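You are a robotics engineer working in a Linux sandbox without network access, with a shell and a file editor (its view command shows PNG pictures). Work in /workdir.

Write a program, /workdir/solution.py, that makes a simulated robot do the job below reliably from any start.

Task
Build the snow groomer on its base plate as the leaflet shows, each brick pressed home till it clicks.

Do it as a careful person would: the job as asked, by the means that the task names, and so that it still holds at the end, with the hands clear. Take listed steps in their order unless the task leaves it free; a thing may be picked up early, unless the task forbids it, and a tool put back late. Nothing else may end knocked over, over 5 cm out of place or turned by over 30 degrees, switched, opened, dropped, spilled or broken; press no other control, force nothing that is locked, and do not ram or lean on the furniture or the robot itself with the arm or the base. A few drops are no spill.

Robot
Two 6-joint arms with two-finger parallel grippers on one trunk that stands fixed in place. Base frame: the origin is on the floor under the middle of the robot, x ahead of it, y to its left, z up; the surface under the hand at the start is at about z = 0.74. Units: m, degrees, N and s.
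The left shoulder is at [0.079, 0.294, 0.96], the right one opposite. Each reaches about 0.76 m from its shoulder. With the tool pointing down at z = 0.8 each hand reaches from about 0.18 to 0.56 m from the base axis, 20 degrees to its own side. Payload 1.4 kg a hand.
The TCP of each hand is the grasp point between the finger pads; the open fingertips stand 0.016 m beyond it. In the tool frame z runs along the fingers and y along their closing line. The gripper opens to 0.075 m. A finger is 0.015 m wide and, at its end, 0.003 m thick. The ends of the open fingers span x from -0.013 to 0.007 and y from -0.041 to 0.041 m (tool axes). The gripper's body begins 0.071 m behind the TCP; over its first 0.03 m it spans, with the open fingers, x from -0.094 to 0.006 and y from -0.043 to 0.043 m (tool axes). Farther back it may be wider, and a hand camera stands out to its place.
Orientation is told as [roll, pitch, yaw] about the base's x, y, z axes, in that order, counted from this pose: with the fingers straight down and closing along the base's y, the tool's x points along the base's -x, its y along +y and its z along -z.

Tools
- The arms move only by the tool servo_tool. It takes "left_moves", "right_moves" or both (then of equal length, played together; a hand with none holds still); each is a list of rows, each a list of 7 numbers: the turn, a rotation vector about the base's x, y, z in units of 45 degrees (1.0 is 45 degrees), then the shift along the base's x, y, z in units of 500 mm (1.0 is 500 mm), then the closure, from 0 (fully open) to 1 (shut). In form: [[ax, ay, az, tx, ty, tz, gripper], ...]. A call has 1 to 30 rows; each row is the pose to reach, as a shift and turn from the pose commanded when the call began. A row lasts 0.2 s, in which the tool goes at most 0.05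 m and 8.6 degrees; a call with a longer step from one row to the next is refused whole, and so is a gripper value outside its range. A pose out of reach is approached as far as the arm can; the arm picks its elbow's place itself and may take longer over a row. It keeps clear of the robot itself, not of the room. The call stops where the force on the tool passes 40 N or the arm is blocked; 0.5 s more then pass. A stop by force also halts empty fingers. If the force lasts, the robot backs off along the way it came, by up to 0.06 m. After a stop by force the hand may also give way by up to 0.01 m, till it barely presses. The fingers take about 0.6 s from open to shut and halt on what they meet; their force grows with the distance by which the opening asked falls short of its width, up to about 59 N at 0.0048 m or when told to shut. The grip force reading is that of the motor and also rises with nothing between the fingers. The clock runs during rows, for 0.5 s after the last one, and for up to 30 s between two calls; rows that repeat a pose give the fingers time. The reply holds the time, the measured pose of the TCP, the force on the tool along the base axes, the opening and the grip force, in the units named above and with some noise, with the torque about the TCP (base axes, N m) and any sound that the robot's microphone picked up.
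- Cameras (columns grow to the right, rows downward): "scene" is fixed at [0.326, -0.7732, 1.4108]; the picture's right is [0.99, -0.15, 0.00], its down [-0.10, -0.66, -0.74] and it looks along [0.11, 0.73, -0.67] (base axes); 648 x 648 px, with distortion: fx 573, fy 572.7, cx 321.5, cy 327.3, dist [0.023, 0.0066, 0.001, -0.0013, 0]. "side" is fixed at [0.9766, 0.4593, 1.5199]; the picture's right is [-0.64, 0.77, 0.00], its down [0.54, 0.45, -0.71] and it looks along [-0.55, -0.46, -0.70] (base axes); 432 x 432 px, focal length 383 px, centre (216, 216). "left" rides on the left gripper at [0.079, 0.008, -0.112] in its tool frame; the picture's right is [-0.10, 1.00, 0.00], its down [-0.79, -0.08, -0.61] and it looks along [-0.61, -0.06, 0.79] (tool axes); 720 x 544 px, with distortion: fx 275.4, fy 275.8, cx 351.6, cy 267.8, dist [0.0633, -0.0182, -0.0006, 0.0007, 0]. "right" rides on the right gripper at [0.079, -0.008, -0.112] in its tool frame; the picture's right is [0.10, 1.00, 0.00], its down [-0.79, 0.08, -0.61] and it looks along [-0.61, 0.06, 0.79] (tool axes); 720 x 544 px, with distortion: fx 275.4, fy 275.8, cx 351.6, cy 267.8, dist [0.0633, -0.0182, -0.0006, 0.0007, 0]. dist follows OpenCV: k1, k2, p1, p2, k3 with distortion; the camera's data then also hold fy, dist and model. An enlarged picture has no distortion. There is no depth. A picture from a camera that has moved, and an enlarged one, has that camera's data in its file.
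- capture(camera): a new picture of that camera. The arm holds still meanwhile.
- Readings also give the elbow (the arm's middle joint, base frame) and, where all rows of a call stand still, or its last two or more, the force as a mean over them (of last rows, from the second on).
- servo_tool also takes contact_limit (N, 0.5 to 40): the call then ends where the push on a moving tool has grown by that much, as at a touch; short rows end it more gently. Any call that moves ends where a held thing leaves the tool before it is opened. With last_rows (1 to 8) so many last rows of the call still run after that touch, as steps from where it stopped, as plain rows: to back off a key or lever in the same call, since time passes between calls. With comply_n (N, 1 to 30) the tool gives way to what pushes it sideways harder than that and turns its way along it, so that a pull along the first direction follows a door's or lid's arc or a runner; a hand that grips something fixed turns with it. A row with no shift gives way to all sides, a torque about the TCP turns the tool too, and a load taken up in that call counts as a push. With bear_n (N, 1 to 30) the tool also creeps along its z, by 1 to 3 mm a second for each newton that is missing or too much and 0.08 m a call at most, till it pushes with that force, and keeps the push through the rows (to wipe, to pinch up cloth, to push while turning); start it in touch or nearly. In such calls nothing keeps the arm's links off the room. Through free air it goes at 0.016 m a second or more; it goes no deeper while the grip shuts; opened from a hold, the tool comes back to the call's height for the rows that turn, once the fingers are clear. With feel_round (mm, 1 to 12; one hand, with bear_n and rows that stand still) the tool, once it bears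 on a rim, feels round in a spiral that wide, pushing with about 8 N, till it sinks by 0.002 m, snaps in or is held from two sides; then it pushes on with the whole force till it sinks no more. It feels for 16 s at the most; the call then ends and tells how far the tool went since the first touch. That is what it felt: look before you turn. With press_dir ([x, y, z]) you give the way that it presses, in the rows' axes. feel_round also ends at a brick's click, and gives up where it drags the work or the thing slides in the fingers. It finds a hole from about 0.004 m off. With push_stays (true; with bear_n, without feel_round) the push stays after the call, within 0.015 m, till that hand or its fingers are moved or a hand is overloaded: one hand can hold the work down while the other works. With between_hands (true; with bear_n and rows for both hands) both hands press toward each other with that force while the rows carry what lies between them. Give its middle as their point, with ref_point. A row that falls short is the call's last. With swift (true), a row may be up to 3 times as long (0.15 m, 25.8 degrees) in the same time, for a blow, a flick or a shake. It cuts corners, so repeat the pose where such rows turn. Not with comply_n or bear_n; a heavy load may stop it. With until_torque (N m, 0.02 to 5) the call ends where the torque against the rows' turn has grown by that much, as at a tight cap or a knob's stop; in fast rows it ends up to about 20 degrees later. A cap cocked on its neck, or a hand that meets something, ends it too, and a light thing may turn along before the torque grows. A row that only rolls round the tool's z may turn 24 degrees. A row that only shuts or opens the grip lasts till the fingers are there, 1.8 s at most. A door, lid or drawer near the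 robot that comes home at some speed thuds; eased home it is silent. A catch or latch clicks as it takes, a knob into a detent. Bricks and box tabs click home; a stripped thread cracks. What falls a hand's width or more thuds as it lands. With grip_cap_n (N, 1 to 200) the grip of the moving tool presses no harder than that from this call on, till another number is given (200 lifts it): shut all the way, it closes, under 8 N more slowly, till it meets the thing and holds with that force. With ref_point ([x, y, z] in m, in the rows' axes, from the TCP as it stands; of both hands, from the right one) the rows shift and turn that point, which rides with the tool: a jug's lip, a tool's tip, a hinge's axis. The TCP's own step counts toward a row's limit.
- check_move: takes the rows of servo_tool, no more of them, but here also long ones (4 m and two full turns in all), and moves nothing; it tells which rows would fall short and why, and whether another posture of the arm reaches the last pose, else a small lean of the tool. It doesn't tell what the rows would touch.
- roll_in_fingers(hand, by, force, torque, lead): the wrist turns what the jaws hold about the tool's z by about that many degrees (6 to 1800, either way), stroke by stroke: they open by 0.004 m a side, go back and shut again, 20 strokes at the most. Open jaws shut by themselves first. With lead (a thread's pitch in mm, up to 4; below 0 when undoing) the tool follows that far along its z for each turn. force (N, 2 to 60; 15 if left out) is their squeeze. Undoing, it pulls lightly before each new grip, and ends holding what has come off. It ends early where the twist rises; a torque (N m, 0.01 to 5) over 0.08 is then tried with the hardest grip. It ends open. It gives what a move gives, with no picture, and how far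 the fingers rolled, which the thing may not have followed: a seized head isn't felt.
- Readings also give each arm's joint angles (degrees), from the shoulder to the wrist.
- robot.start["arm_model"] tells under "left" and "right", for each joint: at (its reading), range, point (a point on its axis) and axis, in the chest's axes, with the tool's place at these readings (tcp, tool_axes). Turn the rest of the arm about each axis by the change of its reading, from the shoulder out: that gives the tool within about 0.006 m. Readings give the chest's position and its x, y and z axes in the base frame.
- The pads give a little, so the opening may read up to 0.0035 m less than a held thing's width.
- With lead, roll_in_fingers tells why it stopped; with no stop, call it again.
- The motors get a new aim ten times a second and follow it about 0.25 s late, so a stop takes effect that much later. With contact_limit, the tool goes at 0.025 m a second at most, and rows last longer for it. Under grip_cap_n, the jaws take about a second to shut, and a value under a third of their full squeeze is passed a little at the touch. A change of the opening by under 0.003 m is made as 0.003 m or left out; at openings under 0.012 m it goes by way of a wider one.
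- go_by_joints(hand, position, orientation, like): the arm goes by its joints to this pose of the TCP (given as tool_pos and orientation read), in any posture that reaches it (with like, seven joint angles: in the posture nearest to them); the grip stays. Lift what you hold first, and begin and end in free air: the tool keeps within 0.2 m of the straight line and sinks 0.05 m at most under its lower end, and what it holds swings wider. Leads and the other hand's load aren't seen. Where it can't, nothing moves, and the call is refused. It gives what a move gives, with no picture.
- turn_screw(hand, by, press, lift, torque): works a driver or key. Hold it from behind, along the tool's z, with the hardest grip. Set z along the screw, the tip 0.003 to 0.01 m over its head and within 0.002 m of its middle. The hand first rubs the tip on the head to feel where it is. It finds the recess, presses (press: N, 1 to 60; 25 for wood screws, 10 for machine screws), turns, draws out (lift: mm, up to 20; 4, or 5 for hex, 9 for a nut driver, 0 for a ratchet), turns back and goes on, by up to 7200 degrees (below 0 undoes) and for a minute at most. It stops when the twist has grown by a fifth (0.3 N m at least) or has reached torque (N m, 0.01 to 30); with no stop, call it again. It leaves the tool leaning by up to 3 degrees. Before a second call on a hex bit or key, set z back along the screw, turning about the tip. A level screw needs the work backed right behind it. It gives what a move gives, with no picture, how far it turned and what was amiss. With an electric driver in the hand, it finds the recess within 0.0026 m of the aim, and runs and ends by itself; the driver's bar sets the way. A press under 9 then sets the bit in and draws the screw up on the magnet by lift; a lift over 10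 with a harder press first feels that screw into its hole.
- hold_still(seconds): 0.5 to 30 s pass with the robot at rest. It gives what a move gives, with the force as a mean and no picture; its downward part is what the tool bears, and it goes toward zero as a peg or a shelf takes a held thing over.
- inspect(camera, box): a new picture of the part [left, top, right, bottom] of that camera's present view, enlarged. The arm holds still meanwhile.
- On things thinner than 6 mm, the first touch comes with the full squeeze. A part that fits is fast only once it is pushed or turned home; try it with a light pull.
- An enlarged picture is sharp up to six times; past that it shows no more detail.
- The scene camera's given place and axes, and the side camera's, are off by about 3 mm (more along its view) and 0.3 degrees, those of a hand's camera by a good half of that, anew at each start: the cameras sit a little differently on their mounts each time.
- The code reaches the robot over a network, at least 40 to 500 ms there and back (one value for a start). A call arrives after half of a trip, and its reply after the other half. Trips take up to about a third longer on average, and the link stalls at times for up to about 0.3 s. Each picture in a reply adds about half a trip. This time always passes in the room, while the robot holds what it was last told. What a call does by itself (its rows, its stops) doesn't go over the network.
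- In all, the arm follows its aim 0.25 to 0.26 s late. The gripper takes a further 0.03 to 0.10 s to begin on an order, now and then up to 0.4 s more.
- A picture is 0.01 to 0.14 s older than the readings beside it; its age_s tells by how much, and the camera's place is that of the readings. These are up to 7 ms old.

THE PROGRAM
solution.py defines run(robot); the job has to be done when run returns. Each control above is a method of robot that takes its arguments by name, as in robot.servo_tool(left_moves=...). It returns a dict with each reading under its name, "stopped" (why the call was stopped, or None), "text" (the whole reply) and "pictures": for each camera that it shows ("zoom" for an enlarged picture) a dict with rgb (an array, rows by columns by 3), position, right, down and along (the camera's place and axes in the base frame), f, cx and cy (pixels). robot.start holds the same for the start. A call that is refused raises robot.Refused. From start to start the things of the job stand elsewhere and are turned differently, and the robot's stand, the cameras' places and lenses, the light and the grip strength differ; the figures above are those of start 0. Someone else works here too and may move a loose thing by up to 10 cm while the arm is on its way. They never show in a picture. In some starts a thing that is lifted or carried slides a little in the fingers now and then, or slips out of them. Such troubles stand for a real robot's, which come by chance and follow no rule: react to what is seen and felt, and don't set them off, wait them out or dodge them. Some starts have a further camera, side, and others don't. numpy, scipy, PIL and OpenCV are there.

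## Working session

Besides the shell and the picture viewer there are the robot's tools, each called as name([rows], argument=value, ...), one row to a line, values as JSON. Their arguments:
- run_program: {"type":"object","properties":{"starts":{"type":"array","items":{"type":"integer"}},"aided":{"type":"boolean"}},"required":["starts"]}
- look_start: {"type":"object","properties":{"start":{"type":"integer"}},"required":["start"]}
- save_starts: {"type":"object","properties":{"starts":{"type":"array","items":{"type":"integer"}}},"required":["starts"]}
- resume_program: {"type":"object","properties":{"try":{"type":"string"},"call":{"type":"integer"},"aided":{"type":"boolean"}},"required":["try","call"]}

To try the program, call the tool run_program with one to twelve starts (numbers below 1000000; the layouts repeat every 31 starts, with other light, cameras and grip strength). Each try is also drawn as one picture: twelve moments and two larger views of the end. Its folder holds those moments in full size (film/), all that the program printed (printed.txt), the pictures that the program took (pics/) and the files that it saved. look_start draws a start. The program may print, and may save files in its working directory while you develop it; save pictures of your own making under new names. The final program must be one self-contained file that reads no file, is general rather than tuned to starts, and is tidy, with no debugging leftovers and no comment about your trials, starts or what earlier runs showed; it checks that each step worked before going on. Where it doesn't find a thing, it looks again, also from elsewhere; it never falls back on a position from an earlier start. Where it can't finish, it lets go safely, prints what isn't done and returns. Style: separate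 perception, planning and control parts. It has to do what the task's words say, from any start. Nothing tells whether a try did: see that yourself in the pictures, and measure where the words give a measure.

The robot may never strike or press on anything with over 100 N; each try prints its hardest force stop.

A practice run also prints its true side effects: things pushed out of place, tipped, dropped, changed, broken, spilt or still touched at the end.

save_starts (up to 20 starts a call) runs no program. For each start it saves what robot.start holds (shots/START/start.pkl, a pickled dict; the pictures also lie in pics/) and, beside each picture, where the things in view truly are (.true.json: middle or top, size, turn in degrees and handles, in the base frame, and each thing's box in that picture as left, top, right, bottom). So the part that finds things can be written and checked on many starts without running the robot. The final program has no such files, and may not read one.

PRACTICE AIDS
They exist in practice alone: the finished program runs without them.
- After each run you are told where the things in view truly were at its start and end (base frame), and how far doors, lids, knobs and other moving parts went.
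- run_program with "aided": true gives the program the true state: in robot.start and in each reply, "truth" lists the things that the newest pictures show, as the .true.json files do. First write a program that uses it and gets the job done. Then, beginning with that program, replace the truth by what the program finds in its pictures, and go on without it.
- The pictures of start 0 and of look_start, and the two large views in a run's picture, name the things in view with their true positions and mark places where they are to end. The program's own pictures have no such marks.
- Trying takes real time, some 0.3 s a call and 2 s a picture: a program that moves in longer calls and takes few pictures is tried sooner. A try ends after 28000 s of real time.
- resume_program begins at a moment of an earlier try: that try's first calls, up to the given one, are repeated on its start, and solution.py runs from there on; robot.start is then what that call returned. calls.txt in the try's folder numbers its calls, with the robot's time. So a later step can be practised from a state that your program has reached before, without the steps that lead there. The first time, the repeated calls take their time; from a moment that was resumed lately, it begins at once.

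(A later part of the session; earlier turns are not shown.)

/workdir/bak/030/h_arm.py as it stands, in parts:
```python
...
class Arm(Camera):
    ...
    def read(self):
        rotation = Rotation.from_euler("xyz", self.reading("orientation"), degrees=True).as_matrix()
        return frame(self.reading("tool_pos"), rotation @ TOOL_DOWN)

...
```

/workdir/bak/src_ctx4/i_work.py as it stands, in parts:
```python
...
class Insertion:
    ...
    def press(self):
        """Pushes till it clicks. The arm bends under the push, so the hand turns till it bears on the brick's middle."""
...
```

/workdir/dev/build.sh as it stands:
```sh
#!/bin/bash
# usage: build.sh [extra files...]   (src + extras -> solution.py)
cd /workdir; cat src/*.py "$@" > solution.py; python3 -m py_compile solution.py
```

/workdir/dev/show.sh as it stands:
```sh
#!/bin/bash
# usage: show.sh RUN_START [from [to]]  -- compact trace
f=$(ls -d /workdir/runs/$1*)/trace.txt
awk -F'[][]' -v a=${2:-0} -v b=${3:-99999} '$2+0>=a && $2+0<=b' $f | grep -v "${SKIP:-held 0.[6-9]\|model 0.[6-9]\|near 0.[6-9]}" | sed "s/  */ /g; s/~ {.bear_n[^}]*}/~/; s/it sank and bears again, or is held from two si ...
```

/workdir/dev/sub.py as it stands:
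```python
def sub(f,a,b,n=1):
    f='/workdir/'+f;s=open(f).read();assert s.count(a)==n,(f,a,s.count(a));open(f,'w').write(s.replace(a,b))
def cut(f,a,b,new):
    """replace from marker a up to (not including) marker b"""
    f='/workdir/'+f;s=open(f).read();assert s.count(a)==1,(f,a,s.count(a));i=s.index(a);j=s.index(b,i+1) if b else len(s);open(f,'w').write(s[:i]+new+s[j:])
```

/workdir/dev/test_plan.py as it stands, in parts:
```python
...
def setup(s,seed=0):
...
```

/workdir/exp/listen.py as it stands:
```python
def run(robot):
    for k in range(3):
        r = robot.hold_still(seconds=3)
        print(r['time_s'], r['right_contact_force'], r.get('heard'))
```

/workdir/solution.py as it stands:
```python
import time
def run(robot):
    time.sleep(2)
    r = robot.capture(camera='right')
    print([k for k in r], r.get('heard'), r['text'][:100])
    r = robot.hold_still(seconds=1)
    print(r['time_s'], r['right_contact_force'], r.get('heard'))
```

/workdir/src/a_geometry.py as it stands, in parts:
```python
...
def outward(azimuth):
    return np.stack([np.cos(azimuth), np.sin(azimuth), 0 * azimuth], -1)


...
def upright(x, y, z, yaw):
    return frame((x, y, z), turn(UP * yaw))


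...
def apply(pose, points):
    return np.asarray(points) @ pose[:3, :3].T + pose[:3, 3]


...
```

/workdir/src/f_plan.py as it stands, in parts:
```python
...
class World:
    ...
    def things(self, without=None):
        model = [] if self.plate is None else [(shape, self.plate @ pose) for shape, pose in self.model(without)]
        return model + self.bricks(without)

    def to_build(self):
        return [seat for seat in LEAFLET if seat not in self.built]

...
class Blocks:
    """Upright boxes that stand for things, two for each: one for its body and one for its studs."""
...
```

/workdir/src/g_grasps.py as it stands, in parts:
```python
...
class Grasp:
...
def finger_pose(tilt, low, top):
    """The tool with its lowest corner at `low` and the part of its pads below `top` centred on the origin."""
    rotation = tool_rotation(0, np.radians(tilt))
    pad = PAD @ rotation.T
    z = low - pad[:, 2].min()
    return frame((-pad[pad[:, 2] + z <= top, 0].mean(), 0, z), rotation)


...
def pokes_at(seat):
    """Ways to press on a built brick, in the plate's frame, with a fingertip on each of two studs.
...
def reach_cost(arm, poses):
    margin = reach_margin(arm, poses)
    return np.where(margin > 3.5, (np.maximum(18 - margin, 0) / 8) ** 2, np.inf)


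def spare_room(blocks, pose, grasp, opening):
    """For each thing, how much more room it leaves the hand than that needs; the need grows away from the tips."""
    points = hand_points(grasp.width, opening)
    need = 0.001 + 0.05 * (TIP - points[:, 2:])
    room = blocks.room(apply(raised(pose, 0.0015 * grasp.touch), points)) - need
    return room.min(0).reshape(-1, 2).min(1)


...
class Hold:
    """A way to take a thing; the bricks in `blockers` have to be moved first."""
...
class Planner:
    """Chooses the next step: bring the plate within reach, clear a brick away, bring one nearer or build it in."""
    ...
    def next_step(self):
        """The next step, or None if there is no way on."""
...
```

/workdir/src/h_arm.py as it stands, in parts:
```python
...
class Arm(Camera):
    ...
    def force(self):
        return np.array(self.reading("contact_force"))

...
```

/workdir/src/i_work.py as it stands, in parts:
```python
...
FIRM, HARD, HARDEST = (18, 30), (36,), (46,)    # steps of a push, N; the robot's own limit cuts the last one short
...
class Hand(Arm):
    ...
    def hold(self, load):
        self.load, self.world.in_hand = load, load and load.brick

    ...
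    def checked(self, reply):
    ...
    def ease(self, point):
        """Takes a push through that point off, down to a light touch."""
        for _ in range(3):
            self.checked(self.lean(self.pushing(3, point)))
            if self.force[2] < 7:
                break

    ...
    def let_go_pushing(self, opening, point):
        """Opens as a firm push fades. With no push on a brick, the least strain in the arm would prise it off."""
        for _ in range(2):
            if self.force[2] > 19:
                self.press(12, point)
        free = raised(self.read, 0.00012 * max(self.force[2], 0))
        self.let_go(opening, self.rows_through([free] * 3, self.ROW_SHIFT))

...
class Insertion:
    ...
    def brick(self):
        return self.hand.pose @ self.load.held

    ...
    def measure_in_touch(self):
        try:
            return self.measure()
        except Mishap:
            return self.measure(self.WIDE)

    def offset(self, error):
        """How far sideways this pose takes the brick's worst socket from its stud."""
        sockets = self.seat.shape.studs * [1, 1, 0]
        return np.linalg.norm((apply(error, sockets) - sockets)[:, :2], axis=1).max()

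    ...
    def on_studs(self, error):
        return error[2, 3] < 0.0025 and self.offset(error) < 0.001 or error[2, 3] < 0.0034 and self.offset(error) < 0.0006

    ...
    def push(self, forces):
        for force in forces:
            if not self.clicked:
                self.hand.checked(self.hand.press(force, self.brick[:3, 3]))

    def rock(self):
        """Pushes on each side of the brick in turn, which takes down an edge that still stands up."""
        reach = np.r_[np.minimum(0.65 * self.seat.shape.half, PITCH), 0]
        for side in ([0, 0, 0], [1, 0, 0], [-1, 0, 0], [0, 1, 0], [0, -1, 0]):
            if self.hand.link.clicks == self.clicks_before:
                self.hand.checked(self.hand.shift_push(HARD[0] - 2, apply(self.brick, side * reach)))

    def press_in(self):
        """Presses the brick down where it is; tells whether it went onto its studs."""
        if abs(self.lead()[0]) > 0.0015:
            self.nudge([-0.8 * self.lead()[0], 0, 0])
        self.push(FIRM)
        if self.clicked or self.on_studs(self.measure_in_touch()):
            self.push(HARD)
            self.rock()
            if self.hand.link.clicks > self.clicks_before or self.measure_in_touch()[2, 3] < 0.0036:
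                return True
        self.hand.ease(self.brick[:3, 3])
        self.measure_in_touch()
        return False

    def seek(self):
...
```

```bash
cd /workdir; grep -n "TAMP\|STEP" runs/037_start164/trace.txt | sed -n 14,60p | cut -c1-100; grep -n "def tamps" -A32 src/g_grasps.py; grep -n "def pokes_at" -A25 src/g_grasps.py; python3 -c "
import json;d=json.load(open('shots/3/pics/000_scene.true.json'));print(str(d)[:700])" 2>/dev/null || ls shots/3 shots/3/pics
```

```text
260:[395] STEP relay yellow 1x2 brick left 75/32 cost 5.5 from [0.393 0.216] to [0.33  0.173] t=621
267:[413] STEP BUILD yellow 1x2 brick right 20/32 cost 2.2 from [0.329 0.171] to [0.024 0.032] t=653
320:[468] STEP BUILD red 2x6 brick right 10/32 cost 0.9 from [ 0.41  -0.023] to [0. 0.] t=736
341:[496] STEP relay red 2x6 brick left 0/32 cost 6.3 from [0.497 0.336] to [0.35 0.03] t=777
347:[513] STEP BUILD red 2x6 brick right 10/25t cost 2.6 from [0.35  0.029] to [-0.032  0.   ] t=811
375:[551] STEP BUILD white 2x4 brick right 0/64 cost 0.7 from [ 0.342 -0.234] to [0. 0.] t=867
392:[573] STEP BUILD red 2x4 plate right 0/64 cost 1.0 from [ 0.449 -0.351] to [0. 0.] t=905
416:[603] TAMP right [ 7.  0. 92.] -10/14t
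425:[615] TAMP right [ 8.  0. 92.] 10/14t
434:[626] TAMP right [-9.  0. 92.] -10/14t
443:[638] TAMP right [ 0. 24. 92.] 10/14t
452:[650] TAMP right [ -0. -24.  91.] 0/14t
463:[664] TAMP right [-39.  -0.  66.] -10/14t
472:[676] TAMP right [-32.  -8.  66.] 10/14t
481:[687] TAMP right [72.  0. 47.] 10/14t
490:[698] TAMP right [71.  0. 47.] -10/14t
499:[710] TAMP right [-72.   0.  47.] 10/14t
508:[721] TAMP right [-71.  -0.  47.] -10/14t
517:[733] STEP BUILD red 2x4 slope right 10/64 cost 1.3 from [ 0.373 -0.162] to [-0.032  0.   ] t=11
545:[766] STEP relay grey round brick left 0/16 cost 3.5 from [0.451 0.219] to [0.33 0.13] t=1232
552:[783] STEP BUILD grey round brick right 0/16 cost 0.2 from [0.329 0.131] to [-0.024 -0.024] t=12
586:[826] STEP BUILD orange round brick right 20/32 cost 2.3 from [0.404 0.127] to [0. 0.] t=1326
604:[850] TAMP right [  7.   0. 111.] -10/14t
613:[861] TAMP right [  8.   0. 111.] 10/14t
622:[873] TAMP right [ -9.   0. 111.] -10/14t
631:[885] TAMP right [  0.   8. 111.] 10/14t
640:[897] TAMP right [  0.  -8. 111.] 10/14t
649:[909] TAMP right [-24. -24. 103.] 0/0t
658:[921] TAMP right [-24. -24. 104.] 10/0t
667:[933] TAMP right [ 0. 24. 92.] 10/14t
676:[944] TAMP right [-32.  40.  66.] 10/14t
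685:[956] TAMP right [72.  0. 47.] 10/14t
694:[967] TAMP right [71.  0. 47.] -10/14t
703:[979] TAMP right [-72.   0.  47.] 10/14t
712:[992] TAMP right [-71.  -0.  47.] -10/14t
539:    def tamps(self, seat):
540-        """The best ways to press on a built brick near its middle and toward each of its sides."""
541-        blocks, plate = Blocks(self.world.things(seat)), self.world.plate
542-        free = [poke for poke in pokes_at(seat) if spare_room(blocks, plate @ poke.pose, poke, poke.opening).min() > 0]
543-        holds = [Hold(poke.cost + reach_cost(arm, plate @ poke.pose), arm, poke) for poke in free for arm in self.arms]
544-        holds, found = [hold for hold in holds if np.isfinite(hold.cost)], []
545-        for spot in apply(seat.pose, np.c_[[[0, 0], [1, 0], [-1, 0], [0, 1], [0, -1]] * seat.shape.half, [0] * 5]):
546-            best = min(holds, default=None,
547-                       key=lambda hold: hold.cost + 300 * np.linalg.norm(apply(hold.grasp.pose, [0, 0, TIP])[:2] - spot[:2]))
548-            found += [best] * (best is not None and best not in found)
549-        return found
168:def pokes_at(seat):
169-    """Ways to press on a built brick, in the plate's frame, with a fingertip on each of two studs.
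170-
171-    Fingers that are as far apart as the studs can't wedge between them, nor upright ones in a lone stud's bore."""
172-    studs, top = seat.shape.studs[:, :2], seat.shape.height + STUD_HEIGHT
173-    pairs = [(a, b) for a, b in itertools.permutations(studs, 2) if np.linalg.norm(a - b) < 1.1 * PITCH]
174-    pokes, opening = [], (PITCH - FINGER[0, 3]) * bool(pairs)
175-    for a, b in pairs or [(way, -way) for way in outward(np.arange(4) * np.pi / 2)[:, :2]]:
176-        spot = seat.pose @ upright(*(a + b) / 2, 0, np.arctan2(*(b - a)[::-1]) + np.pi / 2)
177-        for tilt in (-10, 0, 10, 20, 30) if pairs else (-10, 0, 10):
178-            pose = spot @ finger_pose(tilt, top, top + 0.002)
179-            pokes.append(Grasp(pose, pose, opening, opening, (tilt / 20) ** 2, 0, True))
180-    return pokes
181-
182-
183-def reach_margin(arm, poses):
184-    """How far these poses, and those a little over them, are from the ends of the arm's reach."""
185-    return np.minimum(arm.margin(poses), arm.margin(raised(poses, 0.04)))
186-
187-
188-def reach_cost(arm, poses):
189-    margin = reach_margin(arm, poses)
190-    return np.where(margin > 3.5, (np.maximum(18 - margin, 0) / 8) ** 2, np.inf)
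191-
192-
193-def spare_room(blocks, pose, grasp, opening):
{'time_s': 0.0, 'things': [{'name': 'light blue base plate', 'centre': [0.432, -0.115, 0.745], 'size': [0.192, 0.128, 0.011], 'yaw': 111.0, 'tilt': 0, 'foot_top_z': [0.74, 0.751], 'box': [278, 322, 396, 408]}, {'name': 'yellow two-by-four sloped brick', 'centre': [0.612, -0.445, 0.752], 'size': [0.032, 0.064, 0.023], 'yaw': -164.0, 'tilt': 0, 'foot_top_z': [0.74, 0.763], 'box': [141, 457, 185, 490]}, {'name': 'grey two-by-four brick', 'centre': [0.34, 0.2, 0.752], 'size': [0.064, 0.032, 0.023], 'yaw': -97.0, 'tilt': 0, 'foot_top_z': [0.74, 0.763], 'box': [459, 299, 494, 317]}, {'name': 'black two-by-two sloped brick', 'centre': [0.42, -0.413, 0.752], 'size': [0.032, 0.032, 0.023], 'yaw': 24.
```

```bash
cd /workdir; sed -n 597,610p runs/037_start164/calls.txt; cp exp/listen.py solution.py; cat > /tmp/h3.py <<'E'
import glob,re,pickle
# every pop and what was heard in the 25 calls after it
for f in sorted(glob.glob('runs/03[0-7]_*/log.pkl')):
    try: L=pickle.load(open(f,'rb'))
    except Exception: continue
    for i,(n,a,r) in enumerate(L):
        if 'pop' in str(r.get('heard')):
            nx=[(j-i,L[j][2]['heard'],round(max(L[j][2]['left_contact_force'][2],L[j][2]['right_contact_force'][2]))) for j in range(i+1,min(i+40,len(L))) if L[j][2].get('heard')]
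            print(f.split('/')[1],i,r['heard'],'F%.0f'%max(r['left_contact_force'][2],r['right_contact_force'][2]),'|',*nx[:3])
E
python3 /tmp/h3.py
```

```text
597 942.4 s inspect
598 945.9 s servo_tool
599 947.6 s servo_tool
600 949.5 s servo_tool
601 950.7 s servo_tool
602 951.9 s servo_tool
603 952.0 s inspect
604 957.6 s servo_tool
605 957.7 s inspect
606 962.1 s servo_tool
607 962.2 s inspect
608 965.1 s servo_tool
609 966.9 s servo_tool
610 968.8 s servo_tool
030_start133 566 click, pop F18 | (12, 'click', 11)
030_start133 1116 click, pop F32 | (1, 'click', 16)
030_start133 1163 pop F6 | (9, 'click', 8)
030_start134 1084 pop F8 | (10, 'click', 14)
030_start135 830 pop F1 | (8, 'click', 6)
030_start137 593 pop F9 | (10, 'click', 9) (39, 'click', 29)
030_start137 927 pop F10 | (12, 'click', 20)
030_start138 673 pop, click, pop F7 | (10, 'click', 6) (34, 'click', 27)
031_start140 233 pop F8 | (13, 'click', 35)
031_start140 287 pop F8 | (14, 'click', 32)
031_start140 365 click, pop F27 | (2, 'click', 34) (32, 'click', 16)
031_start141 375 pop F15 | (9, 'click', 5)
031_start141 750 click, pop F16 | (1, 'click', 29) (2, 'pop', 13) (12, 'click', 11)
031_start141 752 pop F13 | (10, 'click', 11)
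031_start141 795 pop F8 | (10, 'click', 10)
031_start142 437 click, pop F34 | (2, 'pop, click', 18) (3, 'pop', 12) (14, 'click', 5)
031_start142 439 pop, click F18 | (1, 'pop', 12) (12, 'click', 5)
031_start142 440 pop F12 | (11, 'click', 5)
031_start142 540 pop, pop F12 | (17, 'click', 11)
031_start143 213 click, pop F14 | (1, 'click', 24) (3, 'pop', 8) (14, 'click', 9)
031_start143 216 pop F8 | (11, 'click', 9)
031_start144 177 pop F11 | (10, 'click', 22)
031_start144 353 pop F10 | (11, 'click', 11)
031_start144 684 pop F7 | (9, 'click', 8)
031_start145 202 pop F10 | (11, 'click', 19)
031_start145 603 pop F6 | (11, 'click', 11)
031_start146 202 pop F6 | (1, 'click', 0) (37, 'click', 18)
031_start147 229 pop F8 | (11, 'click', 8)
031_start147 320 pop F22 | (15, 'click', 12)
031_start147 436 click, pop F28 | (2, 'click, pop', 34) (4, 'click, pop', 33) (5, 'click, pop', 37)
031_start147 438 click, pop F34 | (2, 'click, pop', 33) (3, 'click, pop', 37) (4, 'click, pop, click', 34)
031_start147 440 click, pop F33 | (1, 'click, pop', 37) (2, 'click, pop, click', 34) (39, 'click', 16)
031_start147 441 click, pop F37 | (1, 'click, pop, click', 34) (38, 'click', 16)
031_start147 442 click, pop, click F34 | (37, 'click', 16)
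031_start147 722 pop F17 | (13, 'click', 19)
033_start150 358 pop F1 | (15, 'click', 8) (38, 'click', 17)
033_start152 399 pop F1 | (17, 'click', 8)
033_start155 533 pop F16 | (14, 'click', 23)
033_start156 322 click, pop F37 | (1, 'click', 13) (23, 'click', 16)
033_start156 547 pop F0 | (9, 'click', 20)
035_start1 489 click, pop F6 | (2, 'click', 4) (3, 'pop', 2) (8, 'click', 28)
035_start1 492 pop F2 | (5, 'click', 28) (6, 'pop', 14) (16, 'click', 8)
035_start1 498 pop F14 | (10, 'click', 8)
036_start148 664 pop F13 |
036_start160 318 click, pop F28 | (3, 'click', 17)
036_start160 372 click, pop F15 | (4, 'click', 17) (28, 'pop', 18)
036_start160 400 pop F18 | (21, 'click', 10)
036_start161 508 pop F13 |
036_start163 216 pop F15 | (10, 'click', 17) (39, 'click', 10)
036_start163 449 pop F1 | (7, 'click', 13)
037_start164 601 pop F0 |
037_start169 746 pop F1 |
037_start170 334 click, pop F18 | (1, 'click', 28)
037_start171 158 pop, click, pop F18 | (9, 'click', 6)
```

resume_program(try="037_start164", call=602)

```text
start 164: the program ran to its end; ended at 963 s after 3 calls; force stops 0; side effects: none; picture: runs/041_start164/film.png
truly, at the start (base frame, m): light blue base plate middle [0.571, -0.113, 0.745], turned 98.0 degrees; yellow two-by-four sloped brick middle [0.55, -0.308, 0.752], turned -15.0 degrees; grey two-by-four brick middle [0.519, 0.051, 0.752], turned -179.0 degrees; black two-by-two sloped brick middle [0.352, -0.379, 0.752], turned -82.0 degrees; black two-by-two sloped brick middle [0.551, -0.447, 0.752], turned 51.0 degrees; black two-by-four brick middle [0.429, -0.502, 0.752], turned 58.0 degrees; black two-by-four brick middle [0.52, 0.143, 0.752], turned -52.0 degrees; red two-by-six brick middle [0.496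, 0.334, 0.752], turned 133.0 degrees; yellow one-by-two brick middle [0.404, 0.347, 0.752], turned 15.0 degrees; yellow one-by-two brick middle [0.364, 0.199, 0.752], turned -119.0 degrees; red two-by-six brick middle [0.412, -0.02, 0.752], turned -143.0 degrees; white two-by-four brick middle [0.343, -0.231, 0.752], turned 172.0 degrees; red two-by-four sloped brick middle [0.374, -0.158, 0.752], turned 0.0 degrees; red two-by-four building plate middle [0.454, -0.23, 0.745], turned -98.0 degrees; orange round brick middle [0.405, 0.125, 0.752], turned 66.0 degrees; grey round brick middle [0.452, 0.217, 0.752], turned -140.0 degrees
truly, at the end (base frame, m): light blue base plate middle [0.487, -0.15, 0.745], turned 103.0 degrees; yellow two-by-four sloped brick middle [0.506, -0.228, 0.758], turned -77.0 degrees; grey two-by-four brick middle [0.469, -0.072, 0.758], turned -167.0 degrees; black two-by-two sloped brick middle [0.464, -0.189, 0.758], turned -77.0 degrees; black two-by-two sloped brick middle [0.526, -0.174, 0.758], turned -77.0 degrees; black two-by-four brick middle [0.453, -0.142, 0.758], turned 103.0 degrees; black two-by-four brick middle [0.515, -0.127, 0.758], turned 103.0 degrees; red two-by-six brick middle [0.48, -0.119, 0.777], turned 13.0 degrees; yellow one-by-two brick middle [0.524, -0.166, 0.778], turned 14.0 degrees; yellow one-by-two brick middle [0.462, -0.181, 0.777], turned -167.0 degrees; red two-by-six brick middle [0.487, -0.15, 0.777], turned -167.0 degrees; white two-by-four brick middle [0.487, -0.15, 0.796], turned 13.0 degrees; red two-by-four sloped brick middle [0.374, -0.158, 0.752], turned 0.0 degrees; red two-by-four building plate middle [0.487, -0.15, 0.809], turned -167.0 degrees; orange round brick middle [0.405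, 0.125, 0.752], turned 66.0 degrees; grey round brick middle [0.452, 0.217, 0.752], turned -140.0 degrees
955.4 [1.6, 0.7, -1.5] None
959.0 [0.5, 1.2, -1.3] None
962.6 [1.1, -0.3, -0.8] None
```

```bash
cd /workdir; dev/show.sh 037_start164 462 468; cat > /tmp/e.py <<'E'
exec(open('/workdir/dev/sub.py').read())
sub('src/i_work.py','''            if self.force[2] > 19:
                self.press(12, point)''','''            if not 9 < self.force[2] < 19:
                self.press(12, point)''')
sub('src/i_work.py','''    def offset(self, error):
        """How far sideways''','''    def measure_after_push(self):
        """Slackens the push first, since a click that came during a picture wouldn't be heard."""
        self.hand.checked(self.hand.press(FIRM[0], self.brick[:3, 3]))
        return self.measure_in_touch()

    def offset(self, error):
        """How far sideways''')
sub('src/i_work.py','''        if self.clicked or self.on_studs(self.measure_in_touch()):
            self.push(HARD)
            self.rock()
            if self.hand.link.clicks > self.clicks_before or self.measure_in_touch()[2, 3] < 0.0036:
                return True
        self.hand.ease(self.brick[:3, 3])
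        self.measure_in_touch()
        return False
''','''        if self.clicked or self.on_studs(self.measure_after_push()):
            self.push(HARD)
            self.rock()
            if self.hand.link.clicks > self.clicks_before or self.measure_after_push()[2, 3] < 0.0036:
                return True
        if not self.clicked:
            self.hand.ease(self.brick[:3, 3])
            self.measure_in_touch()
        return self.clicked     # it may slip onto its studs as the push fades
''')
cut('src/g_grasps.py','def pokes_at(seat):','def reach_margin','''def pokes_at(seat, paired):
    """Ways to press on a built brick, in the plate's frame: with a fingertip on each of two studs, or both on one.

    Fingers that are as far apart as the studs can't wedge between them, nor upright ones in a single stud's bore."""
    studs, top = seat.shape.studs[:, :2], seat.shape.height + STUD_HEIGHT
    if paired:
        ends = [(a, b) for a, b in itertools.permutations(studs, 2) if np.linalg.norm(a - b) < 1.1 * PITCH]
    else:
        ends = [(stud + way, stud - way) for stud in studs for way in outward(np.arange(4) * np.pi / 2)[:, :2]]
    pokes, opening = [], (PITCH - FINGER[0, 3]) * paired
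    for a, b in ends:
        spot = seat.pose @ upright(*(a + b) / 2, 0, np.arctan2(*(b - a)[::-1]) + np.pi / 2)
        for tilt in (-10, 0, 10, 20, 30) if paired else (-10, 0, 10):
            pose = spot @ finger_pose(tilt, top, top + 0.002)
            pokes.append(Grasp(pose, pose, opening, opening, (tilt / 20) ** 2, 0, True))
    return pokes


''')
cut('src/g_grasps.py','    def tamps(self, seat):','        for spot in apply(seat.pose, np.c_[[[0, 0]','''    def pokes(self, seat, paired):
        blocks, plate = Blocks(self.world.things(seat)), self.world.plate
        free = [poke for poke in pokes_at(seat, paired) if spare_room(blocks, plate @ poke.pose, poke, poke.opening).min() > 0]
        holds = [Hold(poke.cost + reach_cost(arm, plate @ poke.pose), arm, poke) for poke in free for arm in self.arms]
        return [hold for hold in holds if np.isfinite(hold.cost)]

    def tamps(self, seat):
        """The best ways to press on a built brick near its middle and toward each of its sides."""
        holds, found = self.pokes(seat, True) or self.pokes(seat, False), []
''')
E
python3 /tmp/e.py; grep -n "pokes_at" src/*.py dev/*.py; cat dev/test_plan.py | head -50; cat dev/load.py
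```

```text
[462] n -3.2 0.0 1.0 -> 0.8 0.1 0.9 lead -2.8 -0.9 -1.9 F 3.6
[463] n -2.9 0.0 0.6 -> 0.2 0.3 0.9 lead -5.0 -1.3 -1.3 F 4.4
[464] Et 0.0 0.2 0.1 0.9 0.3 0.5 off 0.27 s 0.70 0.70 F 4.9 0.5 4.4
[465] n 3.7 0.0 0.0 -> 0.8 0.4 -0.1 lead -1.7 -1.5 -1.2 F 0.0
[465] RELEASE full F -4.4 -1.7 0.0
[468] DONE short 0 q [ 15. 57. 55. 70. 71. -89.]
[468] STEP BUILD red 2x6 brick right 10/32 cost 0.9 from [ 0.41 -0.023] to [0. 0.] t=736
src/g_grasps.py:168:def pokes_at(seat, paired):
src/g_grasps.py:544:        free = [poke for poke in pokes_at(seat, paired) if spare_room(blocks, plate @ poke.pose, poke, poke.opening).min() > 0]
exec(open('/workdir/dev/load.py').read())
import sys,time;sys.path.insert(0,'/workdir/dev');import layouts
def setup(s,seed=0):
    d=layouts.start(s);rng=np.random.default_rng(seed+s);arms=[]
    for n in('left','right'):
        m=ArmModel(Kinematics(d['arm_model'][n],np.array(d['chest position'])),np.eye(4));m.adopt(ArmModel.USUAL+rng.normal(size=18)*ArmModel.SPREAD*.8);m.name=n;arms.append(m)
    w=World()
    for k,p in map(true_pose,layouts.truth(s)):
        if k is BASE_PLATE:w.plate=p
        else:w.loose.append(Brick(k,p))
    for c in d['pictures']:
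        if c in('scene','side'):
            v=View(d['pictures'][c]);w.mat.add(v,Colours(v,.74),.74)
    return arms,w
def tilt(g): return round(np.degrees(np.arcsin(np.clip(-g.pose[2,0],-1,1))))
def draw(w,site=None,k=500):
    im=cv2.cvtColor((np.minimum(w.mat.inset*4000,120)+60*w.mat.seen).astype(np.uint8),cv2.COLOR_GRAY2BGR);im=cv2.resize(im,None,fx=k*Mat.CELL,fy=k*Mat.CELL)
    for s,p in w.things()+([(BASE_PLATE,site)] if site is not None else []):
        P=((apply(p,s.corners)[:,:2]-WORK_AREA[0])*k)[:,::-1].astype(np.int32);cv2.polylines(im,[cv2.convexHull(P)],True,(0,0,255) if p is site else (0,255,255))
    return im[::-1,::-1]
if __name__=='__main__':
  ims=[]
  for s in map(int,sys.argv[1:]):
    arms,w=setup(s);P=Planner(arms,w);out=[];t=time.time();p0=w.plate
    for i in range(70):
        if not w.to_build():break
        st=P.next_step()
        if i==0: ims.append(draw(w,P.site,330));t1=time.time()-t
        if st is None: out.append('STUCK %s'%w.to_build()[0].shape);break
        g=st.hold.grasp;tag='%s%d%s%s'%(st.hold.arm.name[0],tilt(g),'s'*bool(g.width==STUD_PAIR),'k'*(not np.allclose(g.pose,g.approach)))
        if st.brick is None: w.plate=st.goal;out.append('DRAG'+tag)
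        elif st.seat: w.loose.remove(st.brick);w.built.append(st.seat);out.append('['+tag.upper()+']')
        else: st.brick.pose=st.goal;out.append(tag)
    print(s,'t %.0f/%.0f'%(t1,time.time()-t),'n',len(out),'site r %.2f moved %.2f %.0f'%(P.distance(w.plate[:3,3]),gap(p0,w.plate)[0],np.degrees(wrap(gap(p0,w.plate)[1],np.pi))),' '.join(out),flush=True)
  while len(ims)%3:ims.append(ims[0]*0)
  cv2.imwrite('view/a.png',np.vstack([np.hstack(ims[i:i+3]) for i in range(0,len(ims),3)]))
import glob as _g
for _f in sorted(_g.glob('/workdir/src/*.py'))+['/workdir/dev/tools.py']:
    exec(compile(open(_f).read(),_f,'exec'))
np.set_printoptions(suppress=True,linewidth=200)
```

```bash
cd /workdir; cat > dev/test_tamps.py <<'E'
__name__='x'
exec(open('/workdir/dev/test_plan.py').read())
for s in (3,9,16):
    arms,w=setup(s);P=Planner(arms,w)
    for i in range(70):
        if not w.to_build():break
        st=P.next_step()
        if st.brick is None: w.plate=st.goal
        elif st.seat: w.loose.remove(st.brick);w.built.append(st.seat)
        else: st.brick.pose=st.goal
    print(s)
    for seat in w.built:
        t=time.time();T=P.tamps(seat)
        print('  ',seat.shape,'%.1fs'%(time.time()-t),[(h.arm.name[0],*(h.grasp.pose[:2,3]*1e3).round().astype(int).tolist(),tilt(h.grasp),round(h.grasp.width*1e3)) for h in T[:3]])
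E
python3 dev/test_tamps.py
```

```text
3
   grey 2x4 brick 0.1s [('r', -87, 0, -10, 14), ('r', -71, 0, -10, 14), ('r', -88, 0, 10, 14)]
   yellow 2x4 slope 0.0s [('r', 72, 0, 10, 14), ('r', 71, 0, -10, 14), ('r', 72, 16, 10, 14)]
   black 2x2 slope 0.0s []
   black 2x2 slope 0.0s []
   black 2x4 brick 0.0s []
   black 2x4 brick 0.0s []
   yellow 1x2 brick 0.0s [('r', 24, -40, 0, 0), ('r', 24, -40, 10, 0), ('r', 23, -40, -10, 0)]
   yellow 1x2 brick 0.0s [('r', 24, 40, 0, 0), ('r', 24, 40, 10, 0), ('r', 23, 40, -10, 0)]
   red 2x6 brick 0.1s [('r', -8, 40, 0, 0), ('r', 8, 40, 0, 0), ('r', -8, 40, 0, 0)]
   red 2x6 brick 0.0s [('r', -32, 40, 10, 14)]
   white 2x4 brick 0.0s []
   red 2x4 plate 0.0s [('r', 0, 24, 10, 14)]
   red 2x4 slope 0.0s [('r', -24, -8, 10, 0), ('r', -24, 8, 0, 0), ('r', -24, 24, 10, 0)]
   grey round brick 0.0s [('r', -24, -24, 0, 0), ('r', -23, -24, -10, 0), ('r', -25, -24, -10, 0)]
   orange round brick 0.0s [('r', -7, 0, -10, 14), ('r', 9, 0, -10, 14), ('r', -9, 0, -10, 14)]
9
   grey 2x4 brick 0.1s [('r', -87, 0, -10, 14), ('r', -71, 0, -10, 14), ('r', -88, 0, 10, 14)]
   yellow 2x4 slope 0.0s [('r', 72, 0, 10, 14), ('r', 71, 0, -10, 14), ('r', 72, 16, 10, 14)]
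   black 2x2 slope 0.0s []
   black 2x2 slope 0.0s []
   black 2x4 brick 0.1s []
   black 2x4 brick 0.0s []
   yellow 1x2 brick 0.0s [('r', 24, -40, 0, 0), ('r', 24, -40, 10, 0), ('r', 24, -40, 10, 0)]
   yellow 1x2 brick 0.0s [('r', 24, 40, 0, 0), ('r', 24, 40, 10, 0), ('r', 23, 40, -10, 0)]
   red 2x6 brick 0.1s [('r', -8, 40, 0, 0), ('r', 8, 40, 0, 0), ('r', -8, 40, 0, 0)]
   red 2x6 brick 0.1s [('r', -40, 40, 0, 0), ('r', -24, 40, 0, 0), ('r', -40, 40, 0, 0)]
   white 2x4 brick 0.0s []
   red 2x4 plate 0.0s [('r', 0, -24, 10, 14)]
   red 2x4 slope 0.0s [('r', -24, 8, 10, 0), ('r', -24, 24, 10, 0)]
   grey round brick 0.0s [('r', -24, -24, 0, 0), ('r', -23, -24, -10, 0), ('r', -24, -24, 10, 0)]
   orange round brick 0.1s [('r', -7, 0, -10, 14), ('r', 9, 0, -10, 14), ('r', -8, 0, 10, 14)]
16
   grey 2x4 brick 0.1s [('r', -87, 0, -10, 14), ('r', -71, 0, -10, 14), ('r', -88, 0, 10, 14)]
   yellow 2x4 slope 0.0s [('r', 72, 0, 10, 14), ('r', 72, 0, 0, 14), ('r', 72, 16, 10, 14)]
   black 2x2 slope 0.0s []
   black 2x2 slope 0.0s []
   black 2x4 brick 0.0s []
   black 2x4 brick 0.0s []
   yellow 1x2 brick 0.0s [('r', 24, -40, 0, 0), ('r', 24, -40, 10, 0), ('r', 23, -40, -10, 0)]
   yellow 1x2 brick 0.0s [('r', 24, 40, 0, 0), ('r', 24, 40, 10, 0), ('r', 24, 40, 0, 0)]
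   red 2x6 brick 0.1s [('r', 8, -40, 0, 0), ('r', -8, 40, 0, 0), ('r', -7, 40, -10, 0)]
   red 2x6 brick 0.0s [('r', -32, 40, 10, 14)]
   white 2x4 brick 0.0s []
   red 2x4 plate 0.0s [('r', 0, 24, 10, 14)]
   red 2x4 slope 0.0s [('r', -24, -8, 10, 0), ('r', -24, 24, 10, 0)]
   grey round brick 0.0s [('r', -24, -24, 0, 0), ('r', -23, -24, -10, 0), ('r', -25, -24, -10, 0)]
   orange round brick 0.0s [('r', -7, 0, -10, 14), ('r', 9, 0, -10, 14), ('r', -8, 0, 0, 14)]
```

```bash
cd /workdir; dev/build.sh dev/trace.py; mkdir -p bak/042; cp src/*.py bak/042/; python3 -c "import ast;ast.parse(open('solution.py').read())"; df -h /workdir | tail -1
```

```text
/dev/vda        252G   15G   67G  19% /
```

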